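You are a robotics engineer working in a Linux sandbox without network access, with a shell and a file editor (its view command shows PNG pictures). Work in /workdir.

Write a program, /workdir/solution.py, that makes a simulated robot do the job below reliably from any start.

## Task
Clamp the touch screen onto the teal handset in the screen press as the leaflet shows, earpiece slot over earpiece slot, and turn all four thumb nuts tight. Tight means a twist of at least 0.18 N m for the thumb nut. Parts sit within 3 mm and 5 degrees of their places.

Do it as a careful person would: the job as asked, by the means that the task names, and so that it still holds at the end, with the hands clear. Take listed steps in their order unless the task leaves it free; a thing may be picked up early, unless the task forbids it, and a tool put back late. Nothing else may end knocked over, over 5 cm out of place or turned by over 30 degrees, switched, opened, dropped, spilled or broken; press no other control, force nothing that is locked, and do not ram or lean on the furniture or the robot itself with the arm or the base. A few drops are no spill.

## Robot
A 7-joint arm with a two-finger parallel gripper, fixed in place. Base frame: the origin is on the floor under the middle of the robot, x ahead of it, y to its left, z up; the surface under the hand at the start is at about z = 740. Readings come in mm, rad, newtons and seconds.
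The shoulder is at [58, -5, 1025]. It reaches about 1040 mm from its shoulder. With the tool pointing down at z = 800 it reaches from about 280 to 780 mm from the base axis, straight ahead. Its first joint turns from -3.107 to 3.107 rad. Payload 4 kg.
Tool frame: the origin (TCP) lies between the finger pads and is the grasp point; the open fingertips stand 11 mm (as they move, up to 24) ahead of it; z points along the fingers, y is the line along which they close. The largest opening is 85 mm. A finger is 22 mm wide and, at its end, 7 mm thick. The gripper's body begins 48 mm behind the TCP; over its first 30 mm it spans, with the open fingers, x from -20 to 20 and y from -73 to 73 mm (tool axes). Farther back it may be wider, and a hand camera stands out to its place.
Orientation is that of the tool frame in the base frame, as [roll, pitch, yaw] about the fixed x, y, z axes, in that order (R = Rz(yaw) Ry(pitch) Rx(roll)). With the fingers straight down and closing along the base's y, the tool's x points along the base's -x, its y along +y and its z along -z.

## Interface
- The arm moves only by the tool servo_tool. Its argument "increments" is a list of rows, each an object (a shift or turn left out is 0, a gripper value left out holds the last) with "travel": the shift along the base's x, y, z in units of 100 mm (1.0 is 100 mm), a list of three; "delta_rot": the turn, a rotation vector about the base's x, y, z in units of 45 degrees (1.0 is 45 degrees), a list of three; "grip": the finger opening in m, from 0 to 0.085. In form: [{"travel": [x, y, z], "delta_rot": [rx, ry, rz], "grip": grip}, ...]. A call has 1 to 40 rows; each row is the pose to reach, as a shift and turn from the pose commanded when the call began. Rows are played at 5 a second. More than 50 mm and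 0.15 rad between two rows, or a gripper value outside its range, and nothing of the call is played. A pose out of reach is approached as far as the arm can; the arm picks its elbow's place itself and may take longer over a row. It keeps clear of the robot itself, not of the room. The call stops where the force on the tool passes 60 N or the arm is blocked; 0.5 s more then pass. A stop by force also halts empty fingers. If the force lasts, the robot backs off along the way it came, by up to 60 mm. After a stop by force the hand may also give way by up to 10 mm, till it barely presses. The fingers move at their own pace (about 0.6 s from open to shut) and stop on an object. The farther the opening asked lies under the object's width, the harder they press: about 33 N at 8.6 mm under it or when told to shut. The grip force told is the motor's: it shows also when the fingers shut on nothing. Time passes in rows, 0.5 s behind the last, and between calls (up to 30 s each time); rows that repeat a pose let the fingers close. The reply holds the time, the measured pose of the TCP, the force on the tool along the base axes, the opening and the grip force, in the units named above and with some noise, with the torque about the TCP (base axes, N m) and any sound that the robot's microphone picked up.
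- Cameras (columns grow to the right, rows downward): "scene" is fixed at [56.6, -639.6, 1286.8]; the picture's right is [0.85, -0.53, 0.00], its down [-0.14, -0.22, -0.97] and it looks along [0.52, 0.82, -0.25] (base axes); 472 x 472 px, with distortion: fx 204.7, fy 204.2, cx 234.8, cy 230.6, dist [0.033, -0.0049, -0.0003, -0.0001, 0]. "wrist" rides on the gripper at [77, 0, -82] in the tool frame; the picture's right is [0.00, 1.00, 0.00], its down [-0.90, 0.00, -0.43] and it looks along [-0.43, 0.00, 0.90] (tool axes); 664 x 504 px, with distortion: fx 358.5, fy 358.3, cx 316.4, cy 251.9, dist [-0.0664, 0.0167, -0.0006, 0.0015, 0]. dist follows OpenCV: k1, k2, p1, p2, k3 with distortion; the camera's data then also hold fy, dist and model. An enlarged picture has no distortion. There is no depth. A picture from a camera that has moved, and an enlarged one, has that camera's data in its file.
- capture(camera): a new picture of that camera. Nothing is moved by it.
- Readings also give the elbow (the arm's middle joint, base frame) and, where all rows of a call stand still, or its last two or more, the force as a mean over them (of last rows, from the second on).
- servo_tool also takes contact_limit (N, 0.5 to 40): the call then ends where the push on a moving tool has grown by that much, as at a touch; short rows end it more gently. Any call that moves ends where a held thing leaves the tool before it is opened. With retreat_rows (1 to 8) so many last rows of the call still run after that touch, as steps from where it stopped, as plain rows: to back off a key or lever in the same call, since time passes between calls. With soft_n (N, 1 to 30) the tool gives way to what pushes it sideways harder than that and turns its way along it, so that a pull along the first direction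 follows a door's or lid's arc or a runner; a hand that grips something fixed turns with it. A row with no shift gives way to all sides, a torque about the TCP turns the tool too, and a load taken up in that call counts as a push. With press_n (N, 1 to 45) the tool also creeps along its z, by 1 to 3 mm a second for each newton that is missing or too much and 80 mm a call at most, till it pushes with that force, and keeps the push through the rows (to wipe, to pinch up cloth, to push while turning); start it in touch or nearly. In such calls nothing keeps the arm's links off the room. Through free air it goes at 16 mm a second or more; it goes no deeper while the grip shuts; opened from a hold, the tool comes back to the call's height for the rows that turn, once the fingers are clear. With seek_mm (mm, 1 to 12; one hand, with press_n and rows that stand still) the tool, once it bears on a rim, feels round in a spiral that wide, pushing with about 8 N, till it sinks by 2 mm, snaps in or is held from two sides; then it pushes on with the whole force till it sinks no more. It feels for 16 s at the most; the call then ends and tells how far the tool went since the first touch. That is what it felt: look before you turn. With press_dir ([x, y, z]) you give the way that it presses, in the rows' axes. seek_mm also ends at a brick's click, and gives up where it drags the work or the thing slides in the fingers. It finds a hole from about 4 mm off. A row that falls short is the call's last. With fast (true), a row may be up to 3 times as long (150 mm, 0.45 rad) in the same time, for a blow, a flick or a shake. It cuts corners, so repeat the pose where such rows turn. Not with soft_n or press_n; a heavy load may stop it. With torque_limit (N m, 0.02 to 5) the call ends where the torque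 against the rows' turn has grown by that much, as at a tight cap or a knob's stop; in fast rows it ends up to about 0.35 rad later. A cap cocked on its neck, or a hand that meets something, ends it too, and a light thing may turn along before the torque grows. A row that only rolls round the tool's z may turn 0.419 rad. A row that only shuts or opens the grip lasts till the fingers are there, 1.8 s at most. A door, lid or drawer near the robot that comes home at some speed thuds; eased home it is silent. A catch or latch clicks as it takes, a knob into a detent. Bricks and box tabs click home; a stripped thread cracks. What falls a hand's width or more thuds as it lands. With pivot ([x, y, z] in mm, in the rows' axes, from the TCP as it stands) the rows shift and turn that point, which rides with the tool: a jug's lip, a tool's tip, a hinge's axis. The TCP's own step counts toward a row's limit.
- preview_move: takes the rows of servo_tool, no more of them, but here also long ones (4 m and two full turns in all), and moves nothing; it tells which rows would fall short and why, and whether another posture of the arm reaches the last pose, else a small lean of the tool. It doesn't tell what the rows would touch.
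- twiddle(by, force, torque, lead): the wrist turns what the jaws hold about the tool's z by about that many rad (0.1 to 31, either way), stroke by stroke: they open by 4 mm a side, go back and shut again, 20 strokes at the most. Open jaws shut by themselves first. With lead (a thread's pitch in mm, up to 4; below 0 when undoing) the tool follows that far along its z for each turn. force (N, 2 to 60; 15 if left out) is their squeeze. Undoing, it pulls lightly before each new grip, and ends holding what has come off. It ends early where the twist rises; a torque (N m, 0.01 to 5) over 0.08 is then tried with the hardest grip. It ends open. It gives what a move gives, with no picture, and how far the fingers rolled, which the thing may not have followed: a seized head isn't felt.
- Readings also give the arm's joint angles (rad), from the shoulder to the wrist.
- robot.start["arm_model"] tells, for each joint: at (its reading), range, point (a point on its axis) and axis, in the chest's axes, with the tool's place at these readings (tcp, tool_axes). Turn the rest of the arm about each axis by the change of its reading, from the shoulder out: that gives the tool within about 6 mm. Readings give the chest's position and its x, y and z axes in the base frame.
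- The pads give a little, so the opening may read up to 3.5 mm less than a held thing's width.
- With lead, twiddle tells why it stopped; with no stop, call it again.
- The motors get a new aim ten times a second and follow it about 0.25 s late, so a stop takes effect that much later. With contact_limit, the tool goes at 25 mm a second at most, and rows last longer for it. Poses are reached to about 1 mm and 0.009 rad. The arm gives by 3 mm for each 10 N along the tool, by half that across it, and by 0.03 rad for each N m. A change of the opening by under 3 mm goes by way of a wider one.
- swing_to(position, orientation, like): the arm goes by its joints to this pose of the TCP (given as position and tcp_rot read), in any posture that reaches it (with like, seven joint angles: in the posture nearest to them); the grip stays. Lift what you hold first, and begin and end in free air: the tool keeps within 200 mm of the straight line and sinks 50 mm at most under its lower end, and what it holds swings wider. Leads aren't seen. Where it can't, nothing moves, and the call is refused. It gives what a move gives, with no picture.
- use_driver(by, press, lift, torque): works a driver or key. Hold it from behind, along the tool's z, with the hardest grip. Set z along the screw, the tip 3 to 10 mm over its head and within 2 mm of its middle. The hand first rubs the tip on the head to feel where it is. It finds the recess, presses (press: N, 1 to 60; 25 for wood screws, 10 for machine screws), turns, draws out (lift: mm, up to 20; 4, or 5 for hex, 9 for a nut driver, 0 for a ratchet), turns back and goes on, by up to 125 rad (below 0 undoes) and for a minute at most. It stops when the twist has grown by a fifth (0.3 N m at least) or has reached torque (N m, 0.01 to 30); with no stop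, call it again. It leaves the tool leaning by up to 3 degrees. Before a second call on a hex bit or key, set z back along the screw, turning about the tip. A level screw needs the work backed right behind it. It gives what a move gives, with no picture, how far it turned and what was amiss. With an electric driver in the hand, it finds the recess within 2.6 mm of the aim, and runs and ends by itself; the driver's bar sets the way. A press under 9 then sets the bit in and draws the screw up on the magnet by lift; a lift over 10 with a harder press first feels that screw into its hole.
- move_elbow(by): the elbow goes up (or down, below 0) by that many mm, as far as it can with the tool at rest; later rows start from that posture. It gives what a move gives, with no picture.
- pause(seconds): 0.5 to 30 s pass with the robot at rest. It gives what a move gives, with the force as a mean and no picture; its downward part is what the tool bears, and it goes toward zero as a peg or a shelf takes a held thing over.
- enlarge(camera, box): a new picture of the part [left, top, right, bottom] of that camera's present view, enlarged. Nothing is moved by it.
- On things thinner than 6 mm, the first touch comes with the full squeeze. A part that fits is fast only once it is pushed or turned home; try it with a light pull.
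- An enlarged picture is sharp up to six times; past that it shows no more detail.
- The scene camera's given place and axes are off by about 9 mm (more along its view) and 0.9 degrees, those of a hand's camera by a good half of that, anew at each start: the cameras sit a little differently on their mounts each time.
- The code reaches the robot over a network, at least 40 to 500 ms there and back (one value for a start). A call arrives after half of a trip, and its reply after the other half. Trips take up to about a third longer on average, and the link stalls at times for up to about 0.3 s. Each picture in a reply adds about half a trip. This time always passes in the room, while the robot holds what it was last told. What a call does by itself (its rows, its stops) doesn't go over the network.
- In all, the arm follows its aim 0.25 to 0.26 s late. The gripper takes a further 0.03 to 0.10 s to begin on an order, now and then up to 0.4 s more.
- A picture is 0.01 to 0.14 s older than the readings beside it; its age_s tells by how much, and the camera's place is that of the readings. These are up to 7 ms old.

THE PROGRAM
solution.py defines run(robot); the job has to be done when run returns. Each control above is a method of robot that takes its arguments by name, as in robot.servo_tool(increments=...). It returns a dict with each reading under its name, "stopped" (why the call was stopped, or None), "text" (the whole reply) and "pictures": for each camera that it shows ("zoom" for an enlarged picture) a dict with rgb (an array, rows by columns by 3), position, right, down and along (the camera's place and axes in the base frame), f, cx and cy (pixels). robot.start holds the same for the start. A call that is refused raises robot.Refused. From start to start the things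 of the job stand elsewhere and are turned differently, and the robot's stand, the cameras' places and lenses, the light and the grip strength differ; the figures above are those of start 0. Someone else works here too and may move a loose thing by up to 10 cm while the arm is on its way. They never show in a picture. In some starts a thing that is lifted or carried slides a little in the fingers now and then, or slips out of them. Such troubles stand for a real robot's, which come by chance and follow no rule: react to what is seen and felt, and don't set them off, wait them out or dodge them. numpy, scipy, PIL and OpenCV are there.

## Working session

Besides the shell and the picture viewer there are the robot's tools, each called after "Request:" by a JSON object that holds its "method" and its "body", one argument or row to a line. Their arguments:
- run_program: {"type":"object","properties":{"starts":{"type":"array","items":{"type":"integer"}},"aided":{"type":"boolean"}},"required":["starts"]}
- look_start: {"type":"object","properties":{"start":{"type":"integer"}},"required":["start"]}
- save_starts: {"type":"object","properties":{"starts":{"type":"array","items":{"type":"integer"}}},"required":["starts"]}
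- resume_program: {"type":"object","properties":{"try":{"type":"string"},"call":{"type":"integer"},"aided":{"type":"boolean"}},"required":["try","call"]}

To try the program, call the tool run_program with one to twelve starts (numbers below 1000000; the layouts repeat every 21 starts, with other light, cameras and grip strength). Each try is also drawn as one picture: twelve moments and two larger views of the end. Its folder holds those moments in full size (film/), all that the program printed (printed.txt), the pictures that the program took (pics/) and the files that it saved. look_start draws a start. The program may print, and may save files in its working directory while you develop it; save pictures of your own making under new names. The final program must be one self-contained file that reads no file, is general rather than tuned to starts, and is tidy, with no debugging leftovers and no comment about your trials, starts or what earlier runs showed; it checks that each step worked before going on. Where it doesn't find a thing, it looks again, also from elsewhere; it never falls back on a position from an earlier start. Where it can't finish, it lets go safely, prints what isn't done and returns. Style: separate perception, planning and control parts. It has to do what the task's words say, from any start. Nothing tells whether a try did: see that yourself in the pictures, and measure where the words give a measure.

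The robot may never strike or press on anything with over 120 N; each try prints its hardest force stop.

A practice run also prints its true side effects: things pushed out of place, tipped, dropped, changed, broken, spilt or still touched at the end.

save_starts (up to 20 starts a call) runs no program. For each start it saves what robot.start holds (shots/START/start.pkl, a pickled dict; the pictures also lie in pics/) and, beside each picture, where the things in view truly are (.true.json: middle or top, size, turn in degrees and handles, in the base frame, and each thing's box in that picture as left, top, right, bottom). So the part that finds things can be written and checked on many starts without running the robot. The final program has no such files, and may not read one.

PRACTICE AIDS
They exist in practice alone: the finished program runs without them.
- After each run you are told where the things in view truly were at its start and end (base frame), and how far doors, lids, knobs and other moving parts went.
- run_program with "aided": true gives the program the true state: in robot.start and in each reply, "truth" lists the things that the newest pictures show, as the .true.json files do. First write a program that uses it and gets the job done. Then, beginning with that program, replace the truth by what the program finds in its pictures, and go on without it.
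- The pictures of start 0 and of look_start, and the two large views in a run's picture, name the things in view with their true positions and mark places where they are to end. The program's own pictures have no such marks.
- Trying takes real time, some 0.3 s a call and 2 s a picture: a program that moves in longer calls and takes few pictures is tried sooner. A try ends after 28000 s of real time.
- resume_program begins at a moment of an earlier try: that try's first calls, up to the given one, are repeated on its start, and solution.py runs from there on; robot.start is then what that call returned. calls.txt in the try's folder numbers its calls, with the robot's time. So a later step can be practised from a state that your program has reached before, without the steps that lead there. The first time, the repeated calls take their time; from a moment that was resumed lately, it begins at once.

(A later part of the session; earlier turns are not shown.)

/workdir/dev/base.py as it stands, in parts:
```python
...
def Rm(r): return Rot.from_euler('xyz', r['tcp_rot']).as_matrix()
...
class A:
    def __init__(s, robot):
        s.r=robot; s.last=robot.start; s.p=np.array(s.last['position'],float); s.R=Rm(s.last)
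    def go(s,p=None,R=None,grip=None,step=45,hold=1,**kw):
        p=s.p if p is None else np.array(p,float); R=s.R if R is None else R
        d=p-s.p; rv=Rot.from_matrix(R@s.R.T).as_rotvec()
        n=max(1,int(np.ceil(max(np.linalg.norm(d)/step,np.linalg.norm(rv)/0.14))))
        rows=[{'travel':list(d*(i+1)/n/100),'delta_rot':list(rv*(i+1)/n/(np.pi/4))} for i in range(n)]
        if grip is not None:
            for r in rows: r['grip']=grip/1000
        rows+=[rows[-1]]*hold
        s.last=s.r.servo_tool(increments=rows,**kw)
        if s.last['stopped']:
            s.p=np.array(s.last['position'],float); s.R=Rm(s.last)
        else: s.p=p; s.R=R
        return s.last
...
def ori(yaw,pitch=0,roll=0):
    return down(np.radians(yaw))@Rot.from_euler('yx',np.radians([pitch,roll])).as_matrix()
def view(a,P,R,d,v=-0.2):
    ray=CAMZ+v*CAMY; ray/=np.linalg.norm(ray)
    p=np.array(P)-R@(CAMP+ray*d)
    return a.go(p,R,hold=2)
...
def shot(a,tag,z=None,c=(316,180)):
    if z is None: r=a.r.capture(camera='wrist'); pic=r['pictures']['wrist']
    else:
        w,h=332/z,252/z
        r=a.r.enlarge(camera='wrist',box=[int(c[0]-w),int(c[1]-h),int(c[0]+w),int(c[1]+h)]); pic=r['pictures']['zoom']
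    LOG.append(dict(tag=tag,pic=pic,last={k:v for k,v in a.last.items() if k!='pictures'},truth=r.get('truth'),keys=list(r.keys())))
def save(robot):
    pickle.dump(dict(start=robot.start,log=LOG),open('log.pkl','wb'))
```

View /workdir/view/a.png

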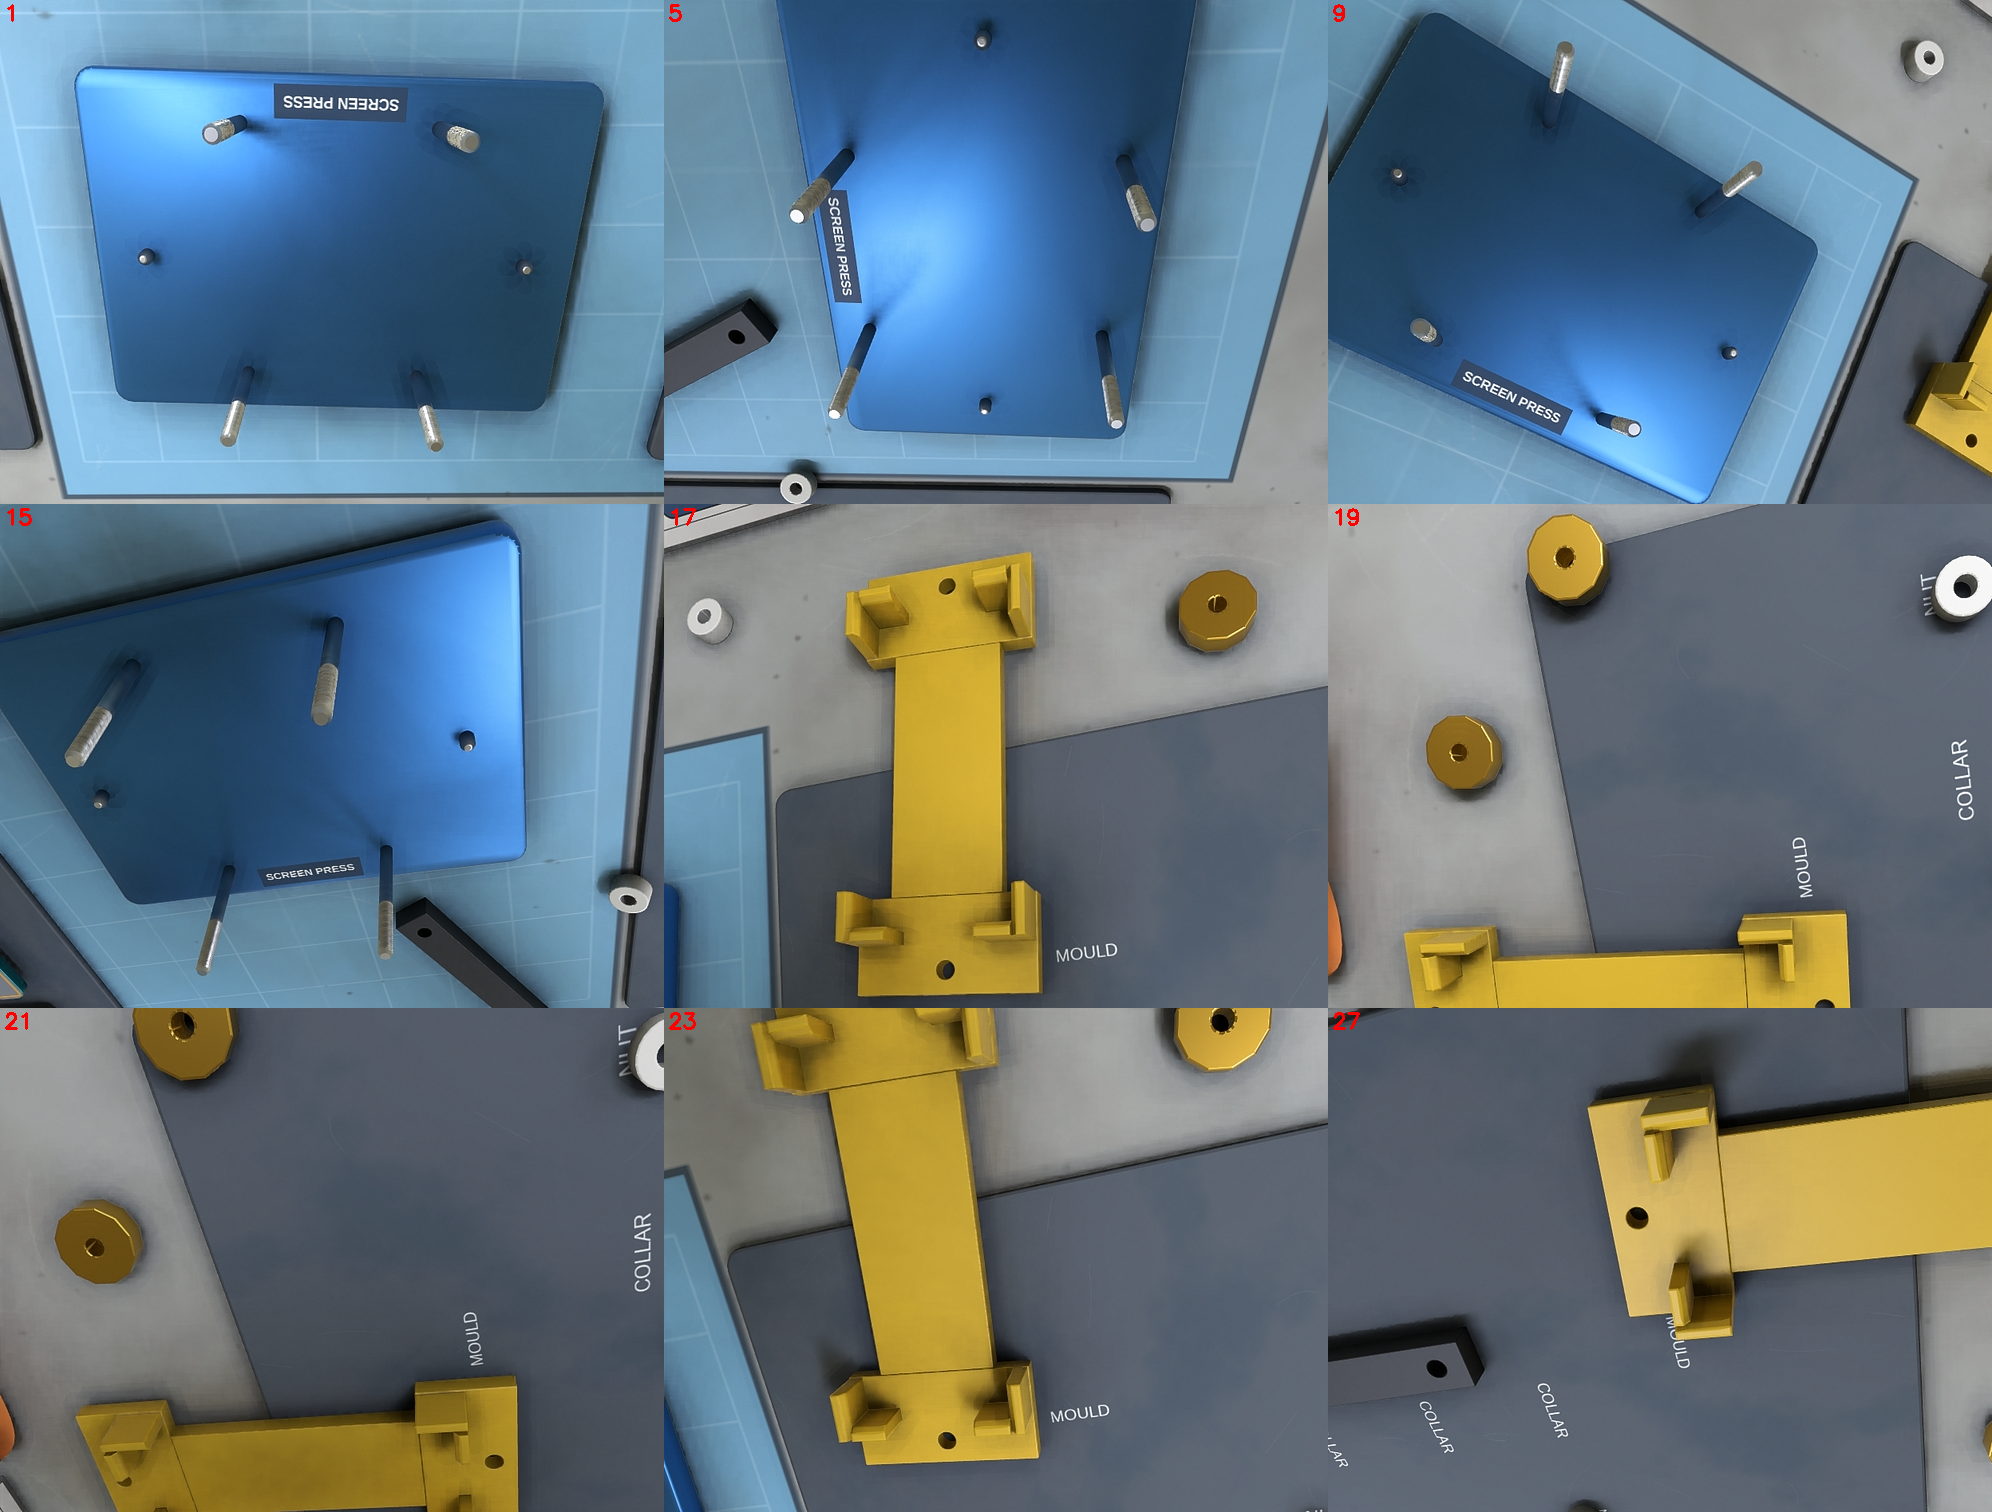

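View /workdir/view/b.png

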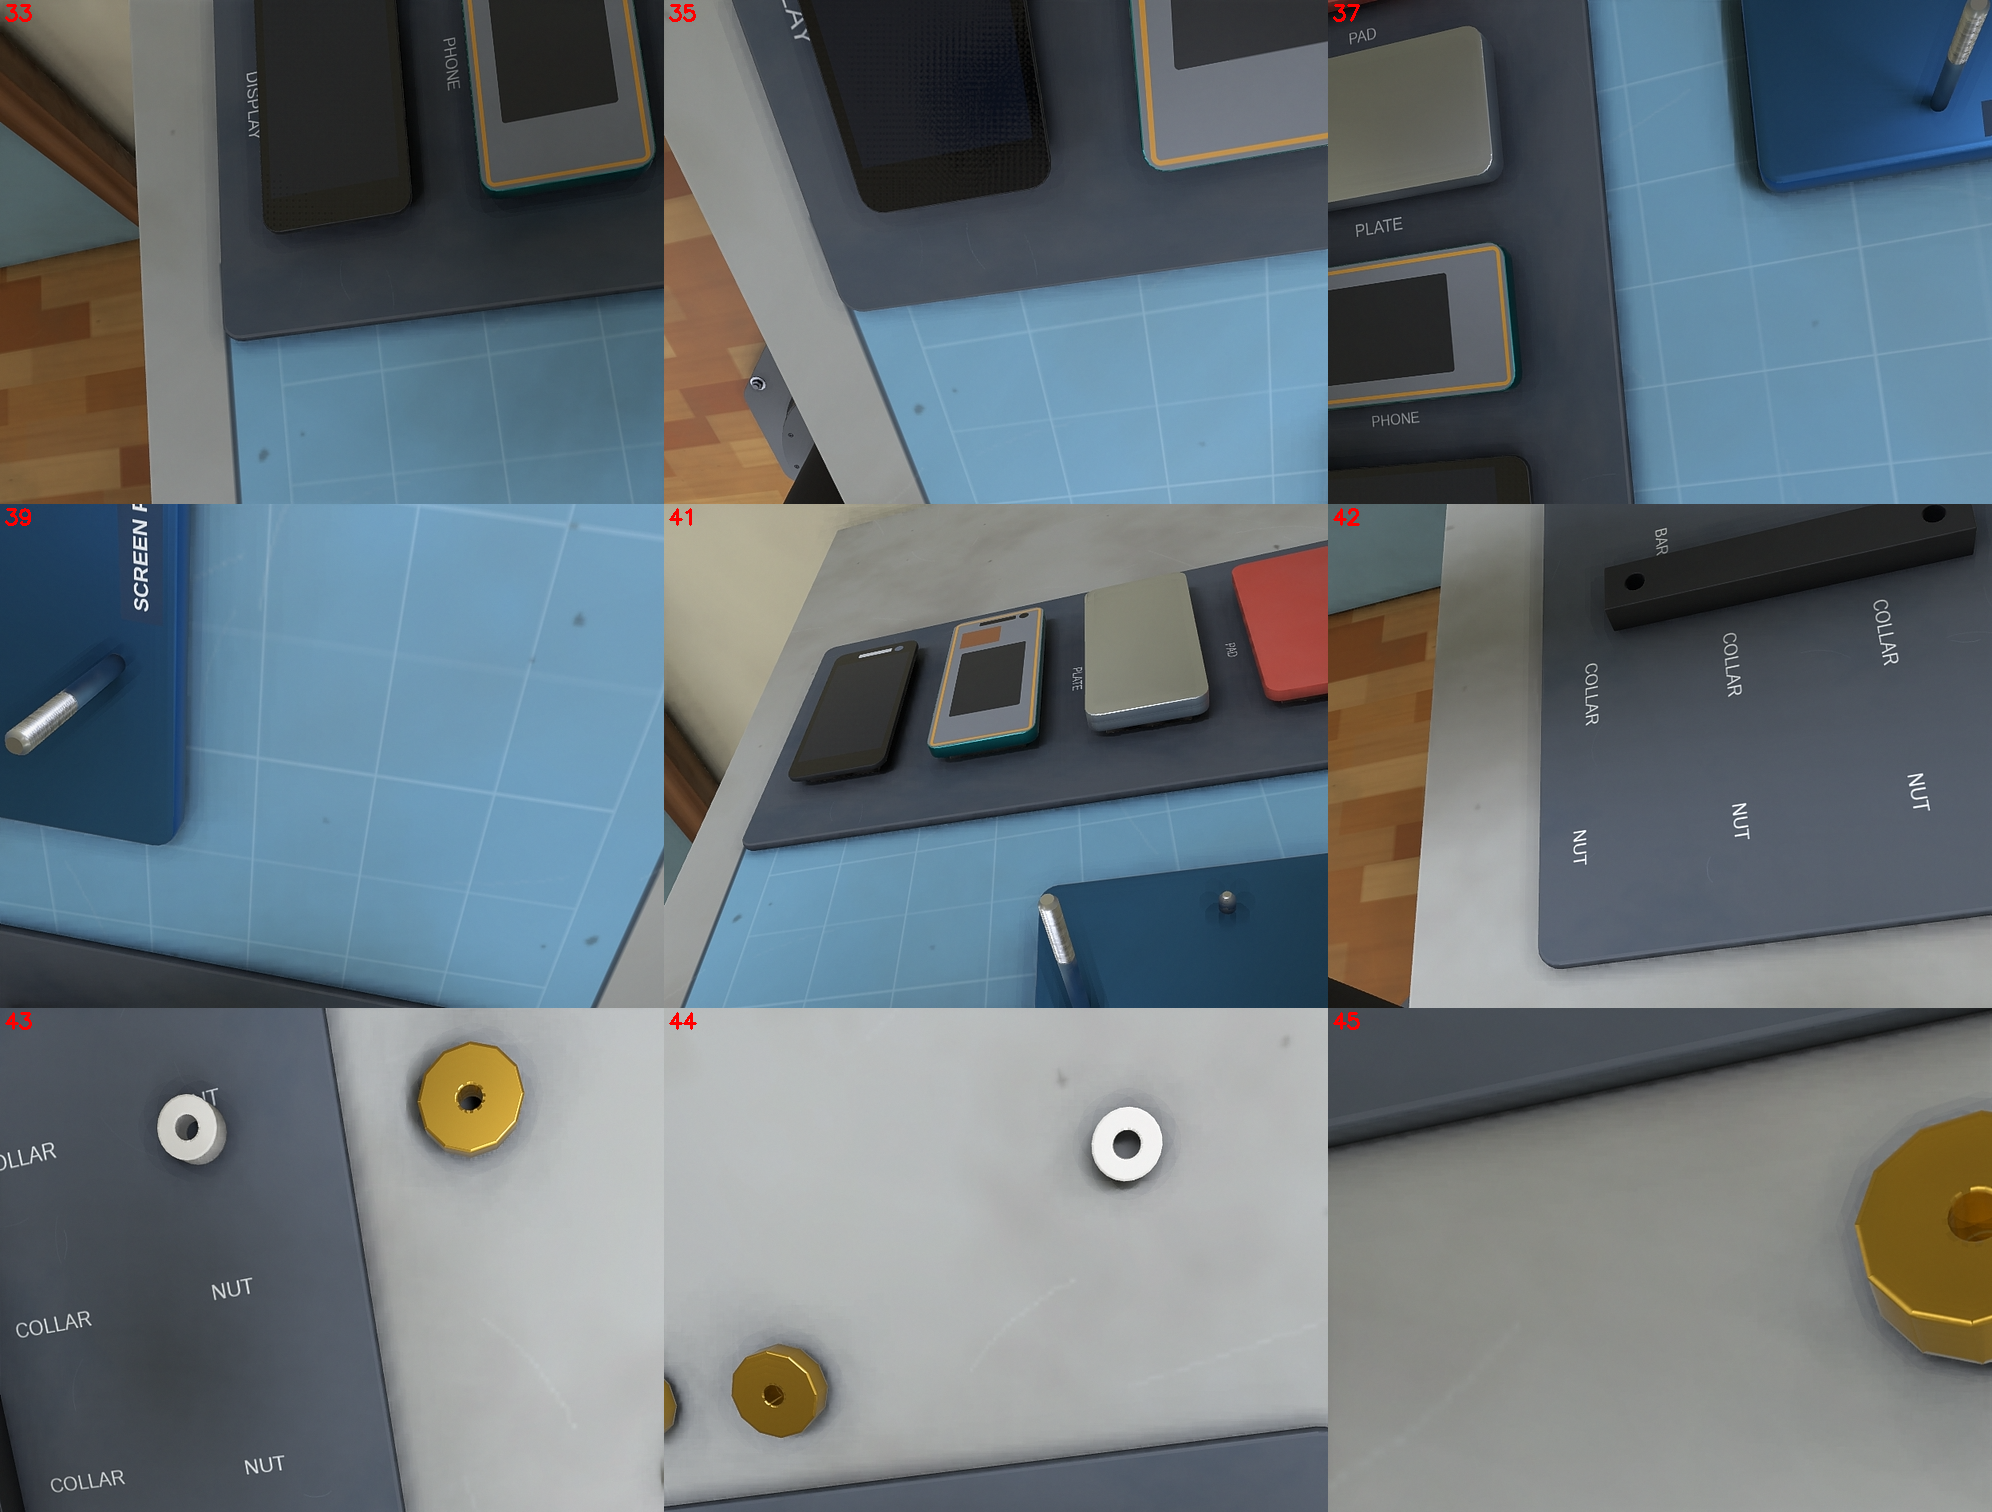

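View /workdir/view/c.png

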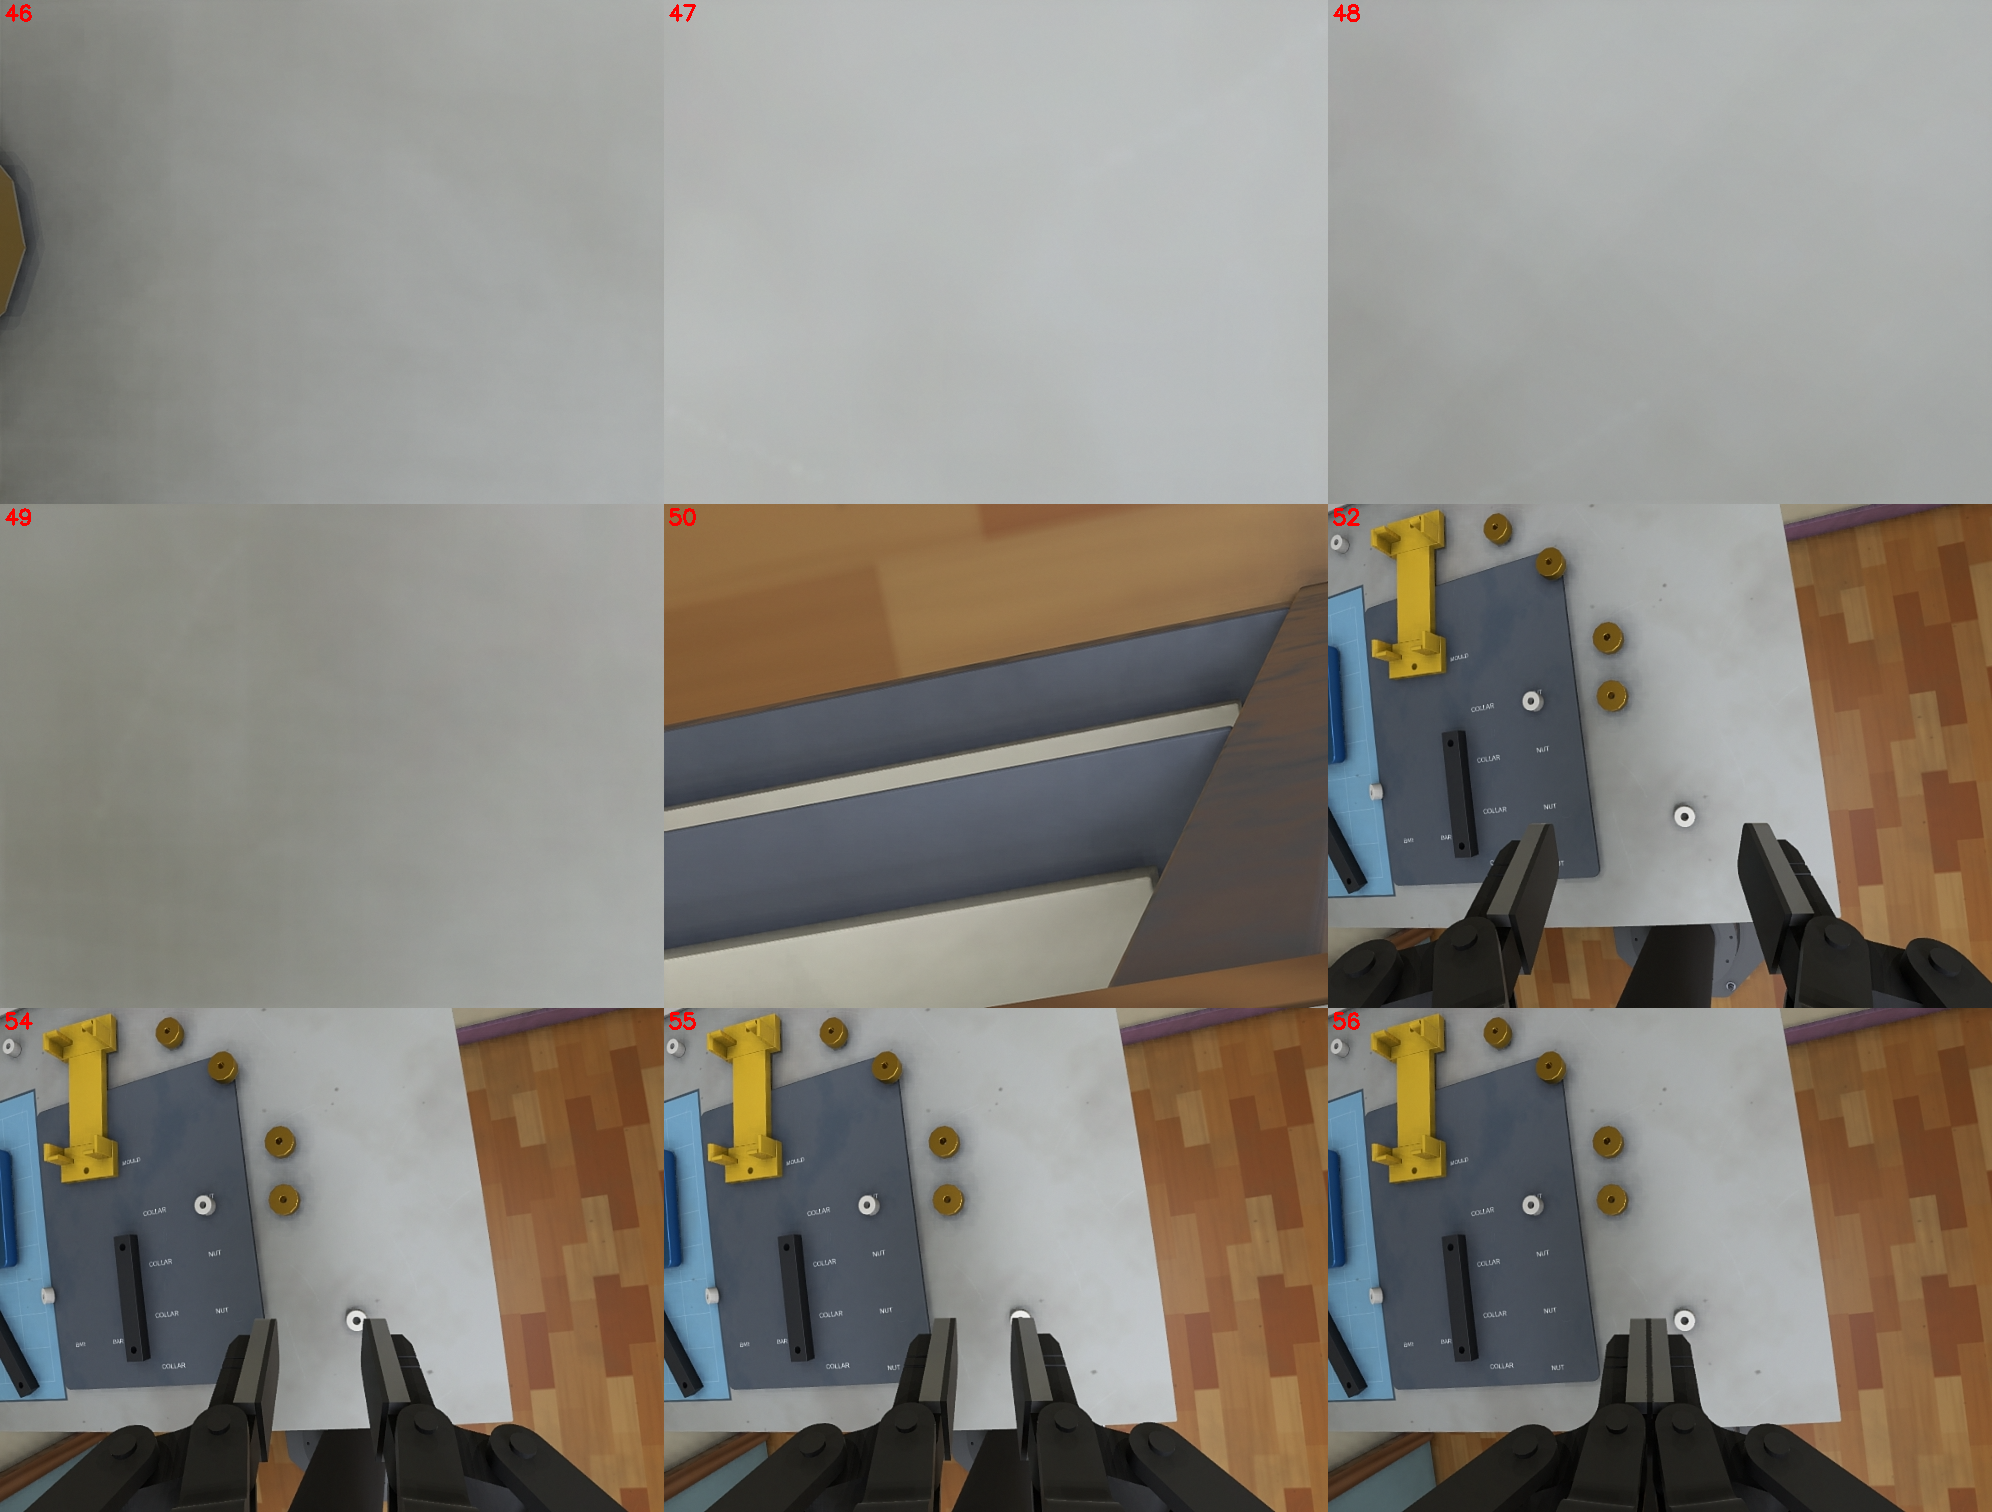

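```bash
cd /workdir; cat > dev/cal0.py <<'E'
import pickle,cv2,numpy as np,sys,itertools,time
from scipy.spatial.transform import Rotation as Rot
from scipy.optimize import least_squares
class Cam:
    def __init__(s,pic,d=np.zeros(6)):
        s.pic=pic; s.rgb=pic['rgb']
        R=np.c_[pic['right'],pic['down'],pic['along']]; U,_,Vt=np.linalg.svd(R); s.R0=U@Vt; s.p0=np.array(pic['position'],float)
        s.K=np.array([[pic['f'],0,pic['cx']],[0,pic.get('fy',pic['f']),pic['cy']],[0,0,1.]]); s.dist=np.array(pic.get('dist',np.zeros(5)),float)
        s.set(d)
    def set(s,d):
        s.R=s.R0@Rot.from_rotvec(d[3:6]).as_matrix(); s.p=s.p0+s.R0@d[:3]
    def proj(s,P):
        P=np.asarray(P,float); q=(P-s.p)@s.R; x=q[...,0]/q[...,2]; y=q[...,1]/q[...,2]
        k1,k2,p1,p2,k3=s.dist; r=x*x+y*y; g=1+r*(k1+r*(k2+r*k3))
        return np.stack([s.K[0,0]*(x*g+2*p1*x*y+p2*(r+2*x*x))+s.K[0,2],s.K[1,1]*(y*g+p1*(r+2*y*y)+2*p2*x*y)+s.K[1,2]],-1)
    def norm(s,uv):
        n=cv2.undistortPointsIter(np.asarray(uv,float).reshape(-1,1,2),s.K,s.dist,None,None,(3,20,1e-9)).reshape(-1,2)
        return np.c_[n,np.ones(len(n))]
    def onz(s,uv,z):
        d=s.norm(uv)@s.R.T; return s.p+d*((z-s.p[2])/d[:,2])[:,None]
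    def ortho(s,c,half,res,z,yaw=0):
        g=np.arange(-half,half,res); X,Y=np.meshgrid(g,-g); cs,sn=np.cos(yaw),np.sin(yaw)
        P=np.stack([c[0]+cs*X-sn*Y,c[1]+sn*X+cs*Y,X*0+z],-1)
        uv=s.proj(P).astype(np.float32)
        return cv2.remap(s.rgb,uv[...,0],uv[...,1],cv2.INTER_CUBIC),uv
def feats(c,ctr,z=745):
    im,uv=c.ortho(ctr,220,0.4,z)
    ok=(uv[...,0]>5)&(uv[...,0]<c.rgb.shape[1]-5)&(uv[...,1]>5)&(uv[...,1]<(310 if 'dist' in c.pic else c.rgb.shape[0]-5))
    g=cv2.cvtColor(im,cv2.COLOR_RGB2GRAY)
    sift=cv2.SIFT_create(contrastThreshold=0.01,enable_precise_upscale=True)
    kp=sift.detect(g,ok.astype(np.uint8))
    kp=list({k.pt:k for k in kp if k.size<14}.values())
    for k in kp: k.angle=0
    kp,de=sift.compute(g,kp)
    pt=np.array([k.pt for k in kp],np.float32)
    px=cv2.remap(uv,pt[:,:1],pt[:,1:],cv2.INTER_LINEAR)[:,0]
    return pt*0.4,px,de
if __name__=='__main__':
    L=pickle.load(open('runs/005_start0/log.pkl','rb'))['log']
    for name,groups in [('wide',[(range(0,16,2),(586,355))]),('zoom',[(range(1,16,2),(586,355))]),('mould',[(range(16,30),(640,100))]),('all',[(range(0,16),(586,355)),(range(16,30),(640,100))])]:
        M=[]
        for idx,ctr in groups:
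            C={i:Cam(L[i]['pic']) for i in idx}; F={i:feats(C[i],ctr) for i in idx}
            for i,j in itertools.combinations(idx,2):
                if np.linalg.norm(C[i].p0-C[j].p0)<20: continue
                a,b=F[i],F[j]
                D=np.linalg.norm(a[0][:,None]-b[0][None],axis=2)
                E=np.sqrt(np.maximum((a[2]**2).sum(1)[:,None]+(b[2]**2).sum(1)[None]-2*a[2]@b[2].T,0)); E[D>22]=1e3
                k=E.argmin(1); s=np.sort(E,1); ok=(s[:,0]<250)&(s[:,0]<0.7*s[:,1])&(E.argmin(0)[k]==np.arange(len(k)))
                if ok.sum(): M.append((C[i],C[j],C[i].norm(a[1][ok]),C[j].norm(b[1][k[ok]])))
        def res(x,full=False):
            out=[];Z=[]
            for a,b,na,nb in M:
                a.set(x);b.set(x)
                sc=np.array([1+x[6],1+x[6],1]) if len(x)>6 else 1
                u=(na*sc)@a.R.T; v=(nb*sc)@b.R.T; n=np.cross(u,v); nn=np.linalg.norm(n,axis=1)
                out.append(n@(b.p-a.p)/nn)
                Z.append(a.p[2]+u[:,2]*(np.cross(b.p-a.p,v)*n).sum(1)/nn**2)
            return (np.concatenate(out),np.concatenate(Z)) if full else np.concatenate(out)
        for n in (6,7):
            x=np.zeros(n)
            for fs in (3,1,0.3,0.15): x=least_squares(res,x,loss='cauchy',f_scale=fs,x_scale=[1,1,1,.005,.005,.005,.005][:n]).x
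            r,Z=res(x,True); h,e=np.histogram(Z[abs(r)<.3],np.arange(735,765,0.25)); k=np.argsort(-h)[:6]
            print(name,len(r),np.round(x[:3],2),np.round(x[3:]*1000,2),'med',np.median(abs(r)).round(3),(abs(r)<.3).mean().round(2),sorted(zip(e[k].tolist(),h[k].tolist())))
    for l in L[:30:4]:
        R=Rot.from_euler('xyz',l['last']['tcp_rot']).as_matrix(); c=Cam(l['pic'])
        print(np.round(R.T@(c.p0-l['last']['position']),2),np.round(Rot.from_matrix(R.T@c.R0).as_rotvec(),4),l['pic']['f'],l['pic']['cx'],l['pic']['cy'])
E
time python3 dev/cal0.py
```

```text
wide 2513 [-0.98 -3.19  8.19] [-1.86  0.01  4.1 ] med 0.289 0.51 [(740.0, 99), (740.25, 134), (740.5, 129), (740.75, 80), (756.25, 77), (756.5, 84)]
wide 2513 [-0.95 -3.53  7.03] [-2.92 -0.1   3.87 -5.1 ] med 0.284 0.52 [(740.0, 96), (740.25, 154), (740.5, 141), (740.75, 72), (756.25, 79), (756.5, 78)]
zoom 2512 [-1.11 -3.4   7.93] [-2.45  0.09  3.7 ] med 0.177 0.65 [(739.75, 88), (740.0, 168), (740.25, 212), (740.5, 149), (756.25, 220), (756.5, 222)]
zoom 2512 [-1.06 -3.54  6.82] [-2.88 -0.08  3.42 -4.57] med 0.175 0.64 [(739.75, 73), (740.0, 160), (740.25, 229), (740.5, 154), (756.25, 247), (756.5, 223)]
mould 2553 [ 24.25  -9.6  236.26] [  218.3     90.55 -1414.88] med 0.372 0.43 [(739.25, 1), (755.25, 1), (758.0, 2), (763.5, 2), (763.75, 6), (764.0, 4)]
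mould 2553 [ 24.23  -9.69 236.47] [  209.1     81.85 -1407.7     80.26] med 0.367 0.43 [(743.0, 1), (757.25, 1), (760.0, 2), (761.25, 1), (764.25, 7), (764.5, 2)]
all 11170 [-0.96 -3.15  7.61] [-1.89 -0.19  3.9 ] med 0.269 0.53 [(740.0, 468), (740.25, 596), (740.5, 476), (740.75, 266), (756.25, 340), (756.5, 376)]
all 11170 [-0.93 -3.22  7.22] [-2.13 -0.31  3.96 -1.68] med 0.268 0.53 [(739.75, 286), (740.0, 447), (740.25, 614), (740.5, 494), (756.25, 342), (756.5, 384)]
[ 76.5    0.14 -81.7 ] [-0.3503 -0.3495  1.5421] 358.5 316.4 251.9
[ 76.92   0.38 -81.8 ] [-0.3498 -0.3476  1.5422] 358.5 316.4 251.9
[ 77.54   0.   -81.54] [-0.3495 -0.3487  1.5415] 358.5 316.4 251.9
[ 76.82  -0.52 -81.81] [-0.3482 -0.3486  1.5412] 358.5 316.4 251.9
[ 77.12  -0.23 -81.2 ] [-0.3482 -0.3486  1.5422] 358.5 316.4 251.9
[ 76.42   0.1  -81.89] [-0.3469 -0.3494  1.5418] 358.5 316.4 251.9
[ 77.36   0.39 -81.82] [-0.3488 -0.3485  1.5423] 358.5 316.4 251.9
[ 76.68   0.35 -82.11] [-0.3495 -0.3488  1.543 ] 358.5 316.4 251.9
real	1m7.213s
user	1m42.569s
sys	0m1.603s
```

```bash
cd /workdir; python3 - <<'E'
import pickle,numpy as np
from scipy.spatial.transform import Rotation as Rot
L=pickle.load(open('runs/005_start0/log.pkl','rb'))['log']
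for l in L[:8]+L[51:]:
    print(l['pic']['position'],l['pic']['along'],l['last']['position'],l['last']['tcp_rot'],l['last']['mean force'],l['last']['torque'],l['pic']['age_s'])
E
python3 - <<'E'
import re
s=open('dev/base.py').read()
s=s.replace("""        p=s.p if p is None else np.array(p,float); R=s.R if R is None else R
        d=p-s.p; rv=Rot.from_matrix(R@s.R.T).as_rotvec()""","""        s.p=np.array(s.last['position'],float); s.R=Rm(s.last)
        p=s.p if p is None else np.array(p,float); R=s.R if R is None else R
        d=p-s.p; rv=Rot.from_matrix(R@s.R.T).as_rotvec()""")
open('dev/base.py','w').write(s)
E
cp dev/base.py solution.py; cat >> solution.py <<'E'
def run(robot):
    a=A(robot)
    def V(P,yaw,pitch,d,tag,z):
        r=view(a,P,ori(yaw,pitch),d); print(tag,r['position'],r['tcp_rot'],np.round(a.p-r['position'],1),r['stopped'])
        shot(a,tag,z); return r
    a.go([500,200,950],ori(90))
    for k in range(4):
        r=robot.pause(seconds=0.5); print(r['position'],r['tcp_rot'],r['ft_force'],r.get('mean force'),r['torque'])
    for k in range(3):
        r=robot.capture(camera='wrist'); print(r['pictures']['wrist']['position'],r['pictures']['wrist']['along'])
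    r=robot.preview_move(increments=[{'travel':[4,0,0]}]); print(r)
    for P in ([677-60,125+5,760],[677+60,125-5,760]):
      for yaw,pitch in [(90,20),(90,-20),(0,25),(0,0),(-90,20),(-90,-20),(0,55),(160,-20)]:
        V(P,yaw,pitch,190,'mould',3)
    a.go([500,200,950],ori(90))
    for P in ([459,93,755],[538,-2,752],[529,-81,750]):
      for yaw,pitch in [(90,20),(0,-10),(-90,-20),(0,50)]:
        V(P,yaw,pitch,200,'small',2.2 if P[1]>50 else 6)
    a.go([500,200,950],ori(0))
    for P in ([533,320,800],[586,278,760]):
      for yaw,pitch in [(0,60),(90,50),(0,10),(-90,50)]:
        V(P,yaw,pitch,230,'stud',5)
    a.go([500,300,950],ori(60))
    for P in ([408,623,756],[491,620,756]):
      for yaw,pitch in [(90,20),(0,20),(60,10),(90,65)]:
        V(P,yaw,pitch,220,'lay',2.2)
    V([408,623,750],0,70,240,'lay',3)
    V([600,613,750],45,50,260,'lay',2)
    save(robot)
E
```

```text
[ 519.7  355.5 1020. ] [ 0.4315 -0.     -0.9021] [596.2, 355.3, 938.3] [3.142, 0.0, -3.142] [0.46, 0.57, -0.13] [0.04, 0.03, 0.0] 0.033
[ 519.6  355.6 1020.1] [ 4.316e-01  2.000e-04 -9.020e-01] [596.2, 355.3, 938.3] [3.142, 0.0, -3.142] [0.46, 0.57, -0.13] [0.04, 0.03, 0.0] 0.047
[ 553.9  412.3 1021.3] [ 0.2146 -0.3747 -0.9019] [591.8, 345.4, 939.4] [-3.138, 0.002, 2.096] [0.17, -0.1, -0.13] [0.03, -0.01, -0.02] 0.042
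[ 553.9  412.3 1021.2] [ 0.2145 -0.3748 -0.9019] [591.8, 345.4, 939.4] [-3.138, 0.002, 2.096] [0.17, -0.1, -0.13] [0.03, -0.01, -0.02] 0.023
Traceback (most recent call last):
  File "<stdin>", line 5, in <module>
KeyError: 'mean force'
```

Request:
{"method": "run_program", "body": {
  "starts": [0]
}}

```text
start 0: the program ran to its end; ended at 170 s after 104 calls; force stops 0; side effects: none; picture: runs/006_start0/film.png
truly, at the start (base frame, mm): press base middle [586.0, 355.0, 779.0], turned -92.0 degrees; alignment mould middle [677.0, 125.0, 759.0], turned 175.0 degrees; glued teal handset middle [491.0, 620.0, 756.0], turned -92.0 degrees; touch screen middle [408.0, 623.0, 754.0], turned -92.0 degrees; silicone pad middle [657.0, 613.0, 756.0], turned -92.0 degrees; pressure plate middle [574.0, 616.0, 758.0], turned -92.0 degrees; clamp bar middle [421.0, 287.0, 746.0], turned -62.0 degrees; clamp bar middle [459.0, 93.0, 751.0], turned 89.0 degrees; nylon collar middle [415.0, -132.0, 744.0], turned -102.0 degrees; nylon collar middle [538.0, -2.0, 749.0], turned 169.0 degrees; nylon collar middle [474.0, 209.0, 748.0], turned 121.0 degrees; nylon collar middle [773.0, 235.0, 744.0], turned 27.0 degrees; thumb nut middle [529.0, -81.0, 746.0], turned 172.0 degrees; thumb nut middle [582.0, -84.0, 746.0], turned 135.0 degrees; thumb nut middle [664.0, -39.0, 751.0], turned 37.0 degrees; thumb nut middle [720.0, 17.0, 746.0], turned -144.0 degrees
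truly, at the end (base frame, mm): press base middle [586.0, 355.0, 779.0], turned -92.0 degrees; alignment mould middle [677.0, 125.0, 759.0], turned 175.0 degrees; glued teal handset middle [491.0, 620.0, 756.0], turned -92.0 degrees; touch screen middle [408.0, 623.0, 754.0], turned -92.0 degrees; silicone pad middle [657.0, 613.0, 756.0], turned -92.0 degrees; pressure plate middle [574.0, 616.0, 758.0], turned -92.0 degrees; clamp bar middle [421.0, 287.0, 746.0], turned -62.0 degrees; clamp bar middle [459.0, 93.0, 751.0], turned 89.0 degrees; nylon collar middle [415.0, -132.0, 744.0], turned -102.0 degrees; thumb nut middle [529.0, -81.0, 746.0], turned 172.0 degrees; thumb nut middle [582.0, -84.0, 746.0], turned 135.0 degrees; thumb nut middle [664.0, -39.0, 751.0], turned 37.0 degrees; thumb nut middle [720.0, 17.0, 746.0], turned -144.0 degrees; layer parts board middle [526.0, 618.0, 746.0], turned -92.0 degrees; green cloth middle [815.0, 688.0, 757.0], its own corners [[820.0, 797.0, 741.0], [856.0, 674.0, 748.0], [807.0, 635.0, 783.0], [736.0, 771.0, 741.0]], 35% lying open; leaflet middle [914.0, 327.0, 873.0], turned -90.0 degrees
03] [-0.2  0.5 -0.7] None
mould [734.6, 181.3, 846.2] [3.14, -0.339, -1.504] [ 2.4  2.1 -0.6] None
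mould [736.9, 112.6, 864.9] [3.138, 0.349, -1.567] [0.1 0.9 1.5] None
mould [635.7, 121.2, 794.3] [3.136, -0.96, 0.007] [ 0.2 -1.2 -0.5] None
mould [729.9, 121.9, 866.8] [3.14, 0.352, 2.785] [ 1.   0.3 -0.4] None
small [460.9, 28.5, 850.7] [3.14, -0.351, 1.573] [-1.9  0.1 -0.1] None
small [449.5, 93.8, 869.2] [-3.138, 0.176, -0.002] [ 1.5 -0.8  0.8] None
small [455.3, 84.2, 869.1] [-3.109, 0.3, -1.049] [ 3.7 -3.3  0.6] None
small [398.8, 88.9, 832.8] [-2.953, -0.37, -0.518] [-43.4   4.1 -27.2] None
small [537.5, -65.9, 847.7] [-3.14, -0.351, 1.576] [ 0.5 -0.5 -0.1] None
small [530.3, -1.5, 868.4] [3.136, 0.176, -0.005] [-0.3 -0.5 -1.4] None
small [533.4, -10.7, 866.0] [-3.107, 0.288, -1.007] [ 4.6 -3.4  0.7] None
small [464.4, -5.1, 822.3] [-2.983, -0.522, -0.375] [-30.    3.1 -19.7] None
small [529.9, -145.5, 845.7] [-3.137, -0.352, 1.569] [-0.9  0.1 -0.1] None
small [520.9, -80.6, 865.0] [3.138, 0.18, -0.004] [ 0.1 -0.4  0. ] None
small [526.3, -90.0, 863.6] [-3.107, 0.305, -1.166] [ 2.7 -3.1  1.1] None
small [455.4, -84.2, 820.7] [-2.955, -0.524, -0.435] [-30.    3.2 -20.1] None
stud [399.3, 320.3, 853.7] [-3.136, -1.044, 0.004] [ 1.4 -0.3 -1. ] None
stud [424.9, 298.0, 857.9] [3.1, -1.021, 0.319] [108.1 -99.1  17. ] None
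stud [488.6, 321.0, 935.0] [-3.136, -0.169, -0.002] [-0.3 -1.   0.3] None
stud [491.1, 331.2, 929.0] [3.1, -0.222, -0.124] [ 41.9 109.9 -54.1] None
stud [454.9, 277.7, 813.7] [-3.134, -1.049, -0.012] [-1.2  0.3 -1. ] None
stud [479.7, 255.2, 816.1] [3.089, -1.018, 0.333] [106.3 -98.3  18.8] None
stud [540.9, 278.9, 895.3] [-3.136, -0.174, -0.004] [ 0.4 -0.9 -0. ] None
stud [546.8, 294.1, 888.4] [3.078, -0.251, -0.178] [ 39.2 105.  -53.5] None
lay [410.2, 555.2, 871.1] [3.14, -0.349, 1.569] [-2.2  1.3  0.4] None
lay [364.3, 602.1, 870.4] [-3.138, -0.351, 0.537] [-22.8  20.9   1.1] None
lay [386.6, 584.2, 881.9] [3.14, -0.178, 1.054] [-1.3 -0.5 -0.6] None
lay [408.4, 494.3, 790.7] [-3.136, -1.128, 1.569] [-0.4  0.  -0. ] None
lay [491.4, 552.4, 872.3] [3.142, -0.349, 1.571] [-0.4  1.1 -0.8] None
lay [445.5, 597.8, 871.2] [-3.14, -0.347, 0.52] [-21.   22.2   0.3] None
lay [468.3, 580.3, 881.8] [3.14, -0.181, 1.047] [ 0.   0.4 -0.5] None
lay [491.6, 492.2, 790.5] [3.137, -1.133, 1.574] [-0.6 -0.9  0.2] None
lay [259.3, 624.3, 783.2] [-3.138, -1.22, 0.0] [ 1.  -1.3  1.4] None
lay [501.8, 512.0, 849.2] [3.136, -0.872, 0.787] [0.1 2.9 0. ] None
```

```bash
cd /workdir; head -24 runs/006_start0/printed.txt; python3 - <<'E'
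import pickle,cv2,numpy as np
L=pickle.load(open('runs/006_start0/log.pkl','rb'))['log']
for i in (4,18,19,29,31): print(L[i]['last']['text'],'\n')
def sheet(idx,out,nc=3):
    ims=[]
    for i in idx:
        im=L[i]['pic']['rgb'][:,:,::-1].copy(); cv2.putText(im,str(i),(4,20),0,0.7,(0,0,255),2)
        im=cv2.copyMakeBorder(im,0,504-im.shape[0],0,664-im.shape[1],0); ims.append(im)
    while len(ims)%nc: ims.append(ims[0]*0)
    cv2.imwrite(out,np.vstack([np.hstack(ims[i:i+nc]) for i in range(0,len(ims),nc)]))
sheet([0,2,6,8,10,14,16,20,24],'view/a.png')
sheet([21,25,28,32,36,40,43,44,45],'view/b.png')
E
```

```text
[500.5, 199.9, 949.8] [-3.138, 0.0, 1.569] [-0.4, -0.5, -0.5] [-0.1, -0.35, -0.08] [-0.03, 0.03, -0.04]
[500.5, 199.9, 949.7] [-3.138, 0.0, 1.569] [0.1, -0.6, 0.4] [-0.06, -0.08, 0.26] [-0.01, -0.02, 0.0]
[500.5, 199.9, 949.7] [-3.138, 0.0, 1.569] [-0.4, -0.4, 0.5] [0.04, 0.11, -0.12] [0.01, -0.03, 0.03]
[500.5, 199.9, 949.7] [-3.138, 0.0, 1.569] [0.9, 0.0, 0.3] [0.14, 0.09, 0.04] [0.03, -0.04, 0.01]
[ 501.3  277.4 1031.7] [-0.0035 -0.431  -0.9024]
[ 501.3  277.3 1031.6] [-0.0035 -0.431  -0.9024]
[ 501.3  277.3 1031.6] [-0.0035 -0.431  -0.9024]
{'stopped': None, 'text': 'would fall short: row 1 (row 1: joint 4 at its end (1 is at the shoulder); short by 174.0 mm and 0.0 rad; no clear posture reaches the last pose from here)', 'would fall short': 'row 1 (row 1: joint 4 at its end (1 is at the shoulder); short by 174.0 mm and 0.0 rad; no clear posture reaches the last pose from here)', 'pictures': {}}
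mould [616.9, 65.7, 845.7] [3.136, -0.351, 1.571] [ 0.1  0.9 -0.1] None
mould [615.9, 138.0, 867.0] [-3.14, 0.349, 1.576] [ 1.1 -1.5 -0.6] None
mould [546.6, 128.9, 838.9] [-3.14, -0.438, -0.003] [-0.3  1.1  0.9] None
mould [586.5, 130.0, 862.7] [3.142, 0.001, 0.0] [ 0.2  0.  -0.5] None
mould [618.6, 193.9, 845.3] [3.14, -0.347, -1.574] [-1.6 -0.5  0.3] None
mould [616.1, 123.9, 866.1] [-3.14, 0.347, -1.567] [ 0.9 -0.4  0.3] None
mould [515.0, 129.4, 793.1] [-3.14, -0.96, 0.0] [0.9 0.6 0.7] None
mould [611.7, 132.2, 867.4] [-3.14, 0.351, 2.791] [-0.8  0.  -1. ] None
mould [737.2, 56.7, 846.5] [3.138, -0.352, 1.573] [-0.2 -0.1 -0.9] None
mould [737.7, 127.1, 866.6] [-3.142, 0.353, 1.569] [-0.7 -0.6 -0.2] None
mould [665.1, 119.0, 839.2] [-3.14, -0.442, 0.003] [1.2 1.  0.6] None
mould [706.9, 119.5, 862.9] [3.136, 0.005, -0.003] [-0.2  0.5 -0.7] None
mould [734.6, 181.3, 846.2] [3.14, -0.339, -1.504] [ 2.4  2.1 -0.6] None
mould [736.9, 112.6, 864.9] [3.138, 0.349, -1.567] [0.1 0.9 1.5] None
mould [635.7, 121.2, 794.3] [3.136, -0.96, 0.007] [ 0.2 -1.2 -0.5] None
mould [729.9, 121.9, 866.8] [3.14, 0.352, 2.785] [ 1.   0.3 -0.4] None
clock: 25.2
position: [618.6, 193.9, 845.3]
tcp_rot: [3.14, -0.347, -1.574]
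ft_force: [-0.1, 0.7, -0.4]
mean force: [0.08, 0.3, 0.25]
torque: [0.03, 0.03, 0.0]
width: 85.2
gripper_force: 0.1
joint angles: [0.73, 1.012, 0.585, 1.035, -0.169, 1.318, -1.88]
elbow: [329.2, 234.3, 1243.2]
joints allow a turn about the tool's z of: [1.396, -5.585]
chest position: [-0.1, -0.0, 1024.8]
chest axes: [[1.0, 0.0, 0.0], [0.0, 1.0, 0.0], [0.0, 0.0, 1.0]] 

clock: 81.0
position: [455.3, 84.2, 869.1]
tcp_rot: [-3.109, 0.3, -1.049]
ft_force: [0.5, 0.4, 0.5]
torque: [0.01, -0.02, -0.01]
width: 85.2
gripper_force: 0.1
joint angles: [0.785, 1.339, 1.834, 1.866, 1.864, -2.049, -3.061]
elbow: [360.8, 280.4, 1115.6]
out of reach, approached as far as the arm can: row 9 (row 9: joint 6, 7 at its end (1 is at the shoulder); short by 1.0 mm and 0.122 rad)
joints allow a turn about the tool's z of: [0.0, -6.283]
chest position: [-0.1, -0.0, 1024.8]
chest axes: [[1.0, 0.0, 0.0], [0.0, 1.0, 0.0], [0.0, 0.0, 1.0]] 

clock: 83.5
position: [398.8, 88.9, 832.8]
tcp_rot: [-2.953, -0.37, -0.518]
ft_force: [-0.7, -0.1, 0.4]
torque: [-0.01, 0.03, -0.02]
width: 85.2
gripper_force: 0.1
joint angles: [1.271, 1.44, 2.046, 2.532, 1.641, -1.602, -2.334]
elbow: [196.9, 396.2, 1075.7]
out of reach, approached as far as the arm can: row 7 (row 7: joint 4 at its end (1 is at the shoulder); short by 9.0 mm and 0.105 rad)
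joints allow a turn about the tool's z of: [0.698, -5.236]
chest position: [-0.1, -0.0, 1024.8]
chest axes: [[1.0, 0.0, 0.0], [0.0, 1.0, 0.0], [0.0, 0.0, 1.0]] 

clock: 120.4
position: [424.9, 298.0, 857.9]
tcp_rot: [3.1, -1.021, 0.319]
ft_force: [0.6, 0.7, 0.7]
torque: [-0.04, 0.0, -0.04]
width: 85.2
gripper_force: 0.0
joint angles: [1.95, 1.887, 1.909, 2.527, 0.949, -1.269, -2.36]
elbow: [-73.8, 376.3, 888.2]
out of reach, approached as far as the arm can: row 3 (row 3: joint 4 at its end (1 is at the shoulder); short by 13.0 mm and 0.105 rad)
joints allow a turn about the tool's z of: [3.665, -5.585]
chest position: [-0.1, -0.0, 1024.8]
chest axes: [[1.0, -0.0001, 0.0], [0.0001, 1.0, 0.0], [0.0, 0.0, 1.0]] 

clock: 125.2
position: [491.1, 331.2, 929.0]
tcp_rot: [3.1, -0.222, -0.124]
ft_force: [0.5, 0.4, -0.1]
torque: [-0.04, 0.01, -0.03]
width: 85.2
gripper_force: 0.0
joint angles: [1.354, 1.468, 2.152, 1.504, 1.676, -1.93, -3.054]
elbow: [162.4, 405.7, 1060.9]
out of reach, approached as far as the arm can: row 2 (row 2: joint 7 at its end (1 is at the shoulder); short by 8.0 mm and 0.105 rad)
joints allow a turn about the tool's z of: [0.0, -6.283]
chest position: [-0.1, -0.0, 1024.8]
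chest axes: [[1.0, 0.0, 0.0], [0.0, 1.0, 0.0], [0.0, 0.0, 1.0]] 
```

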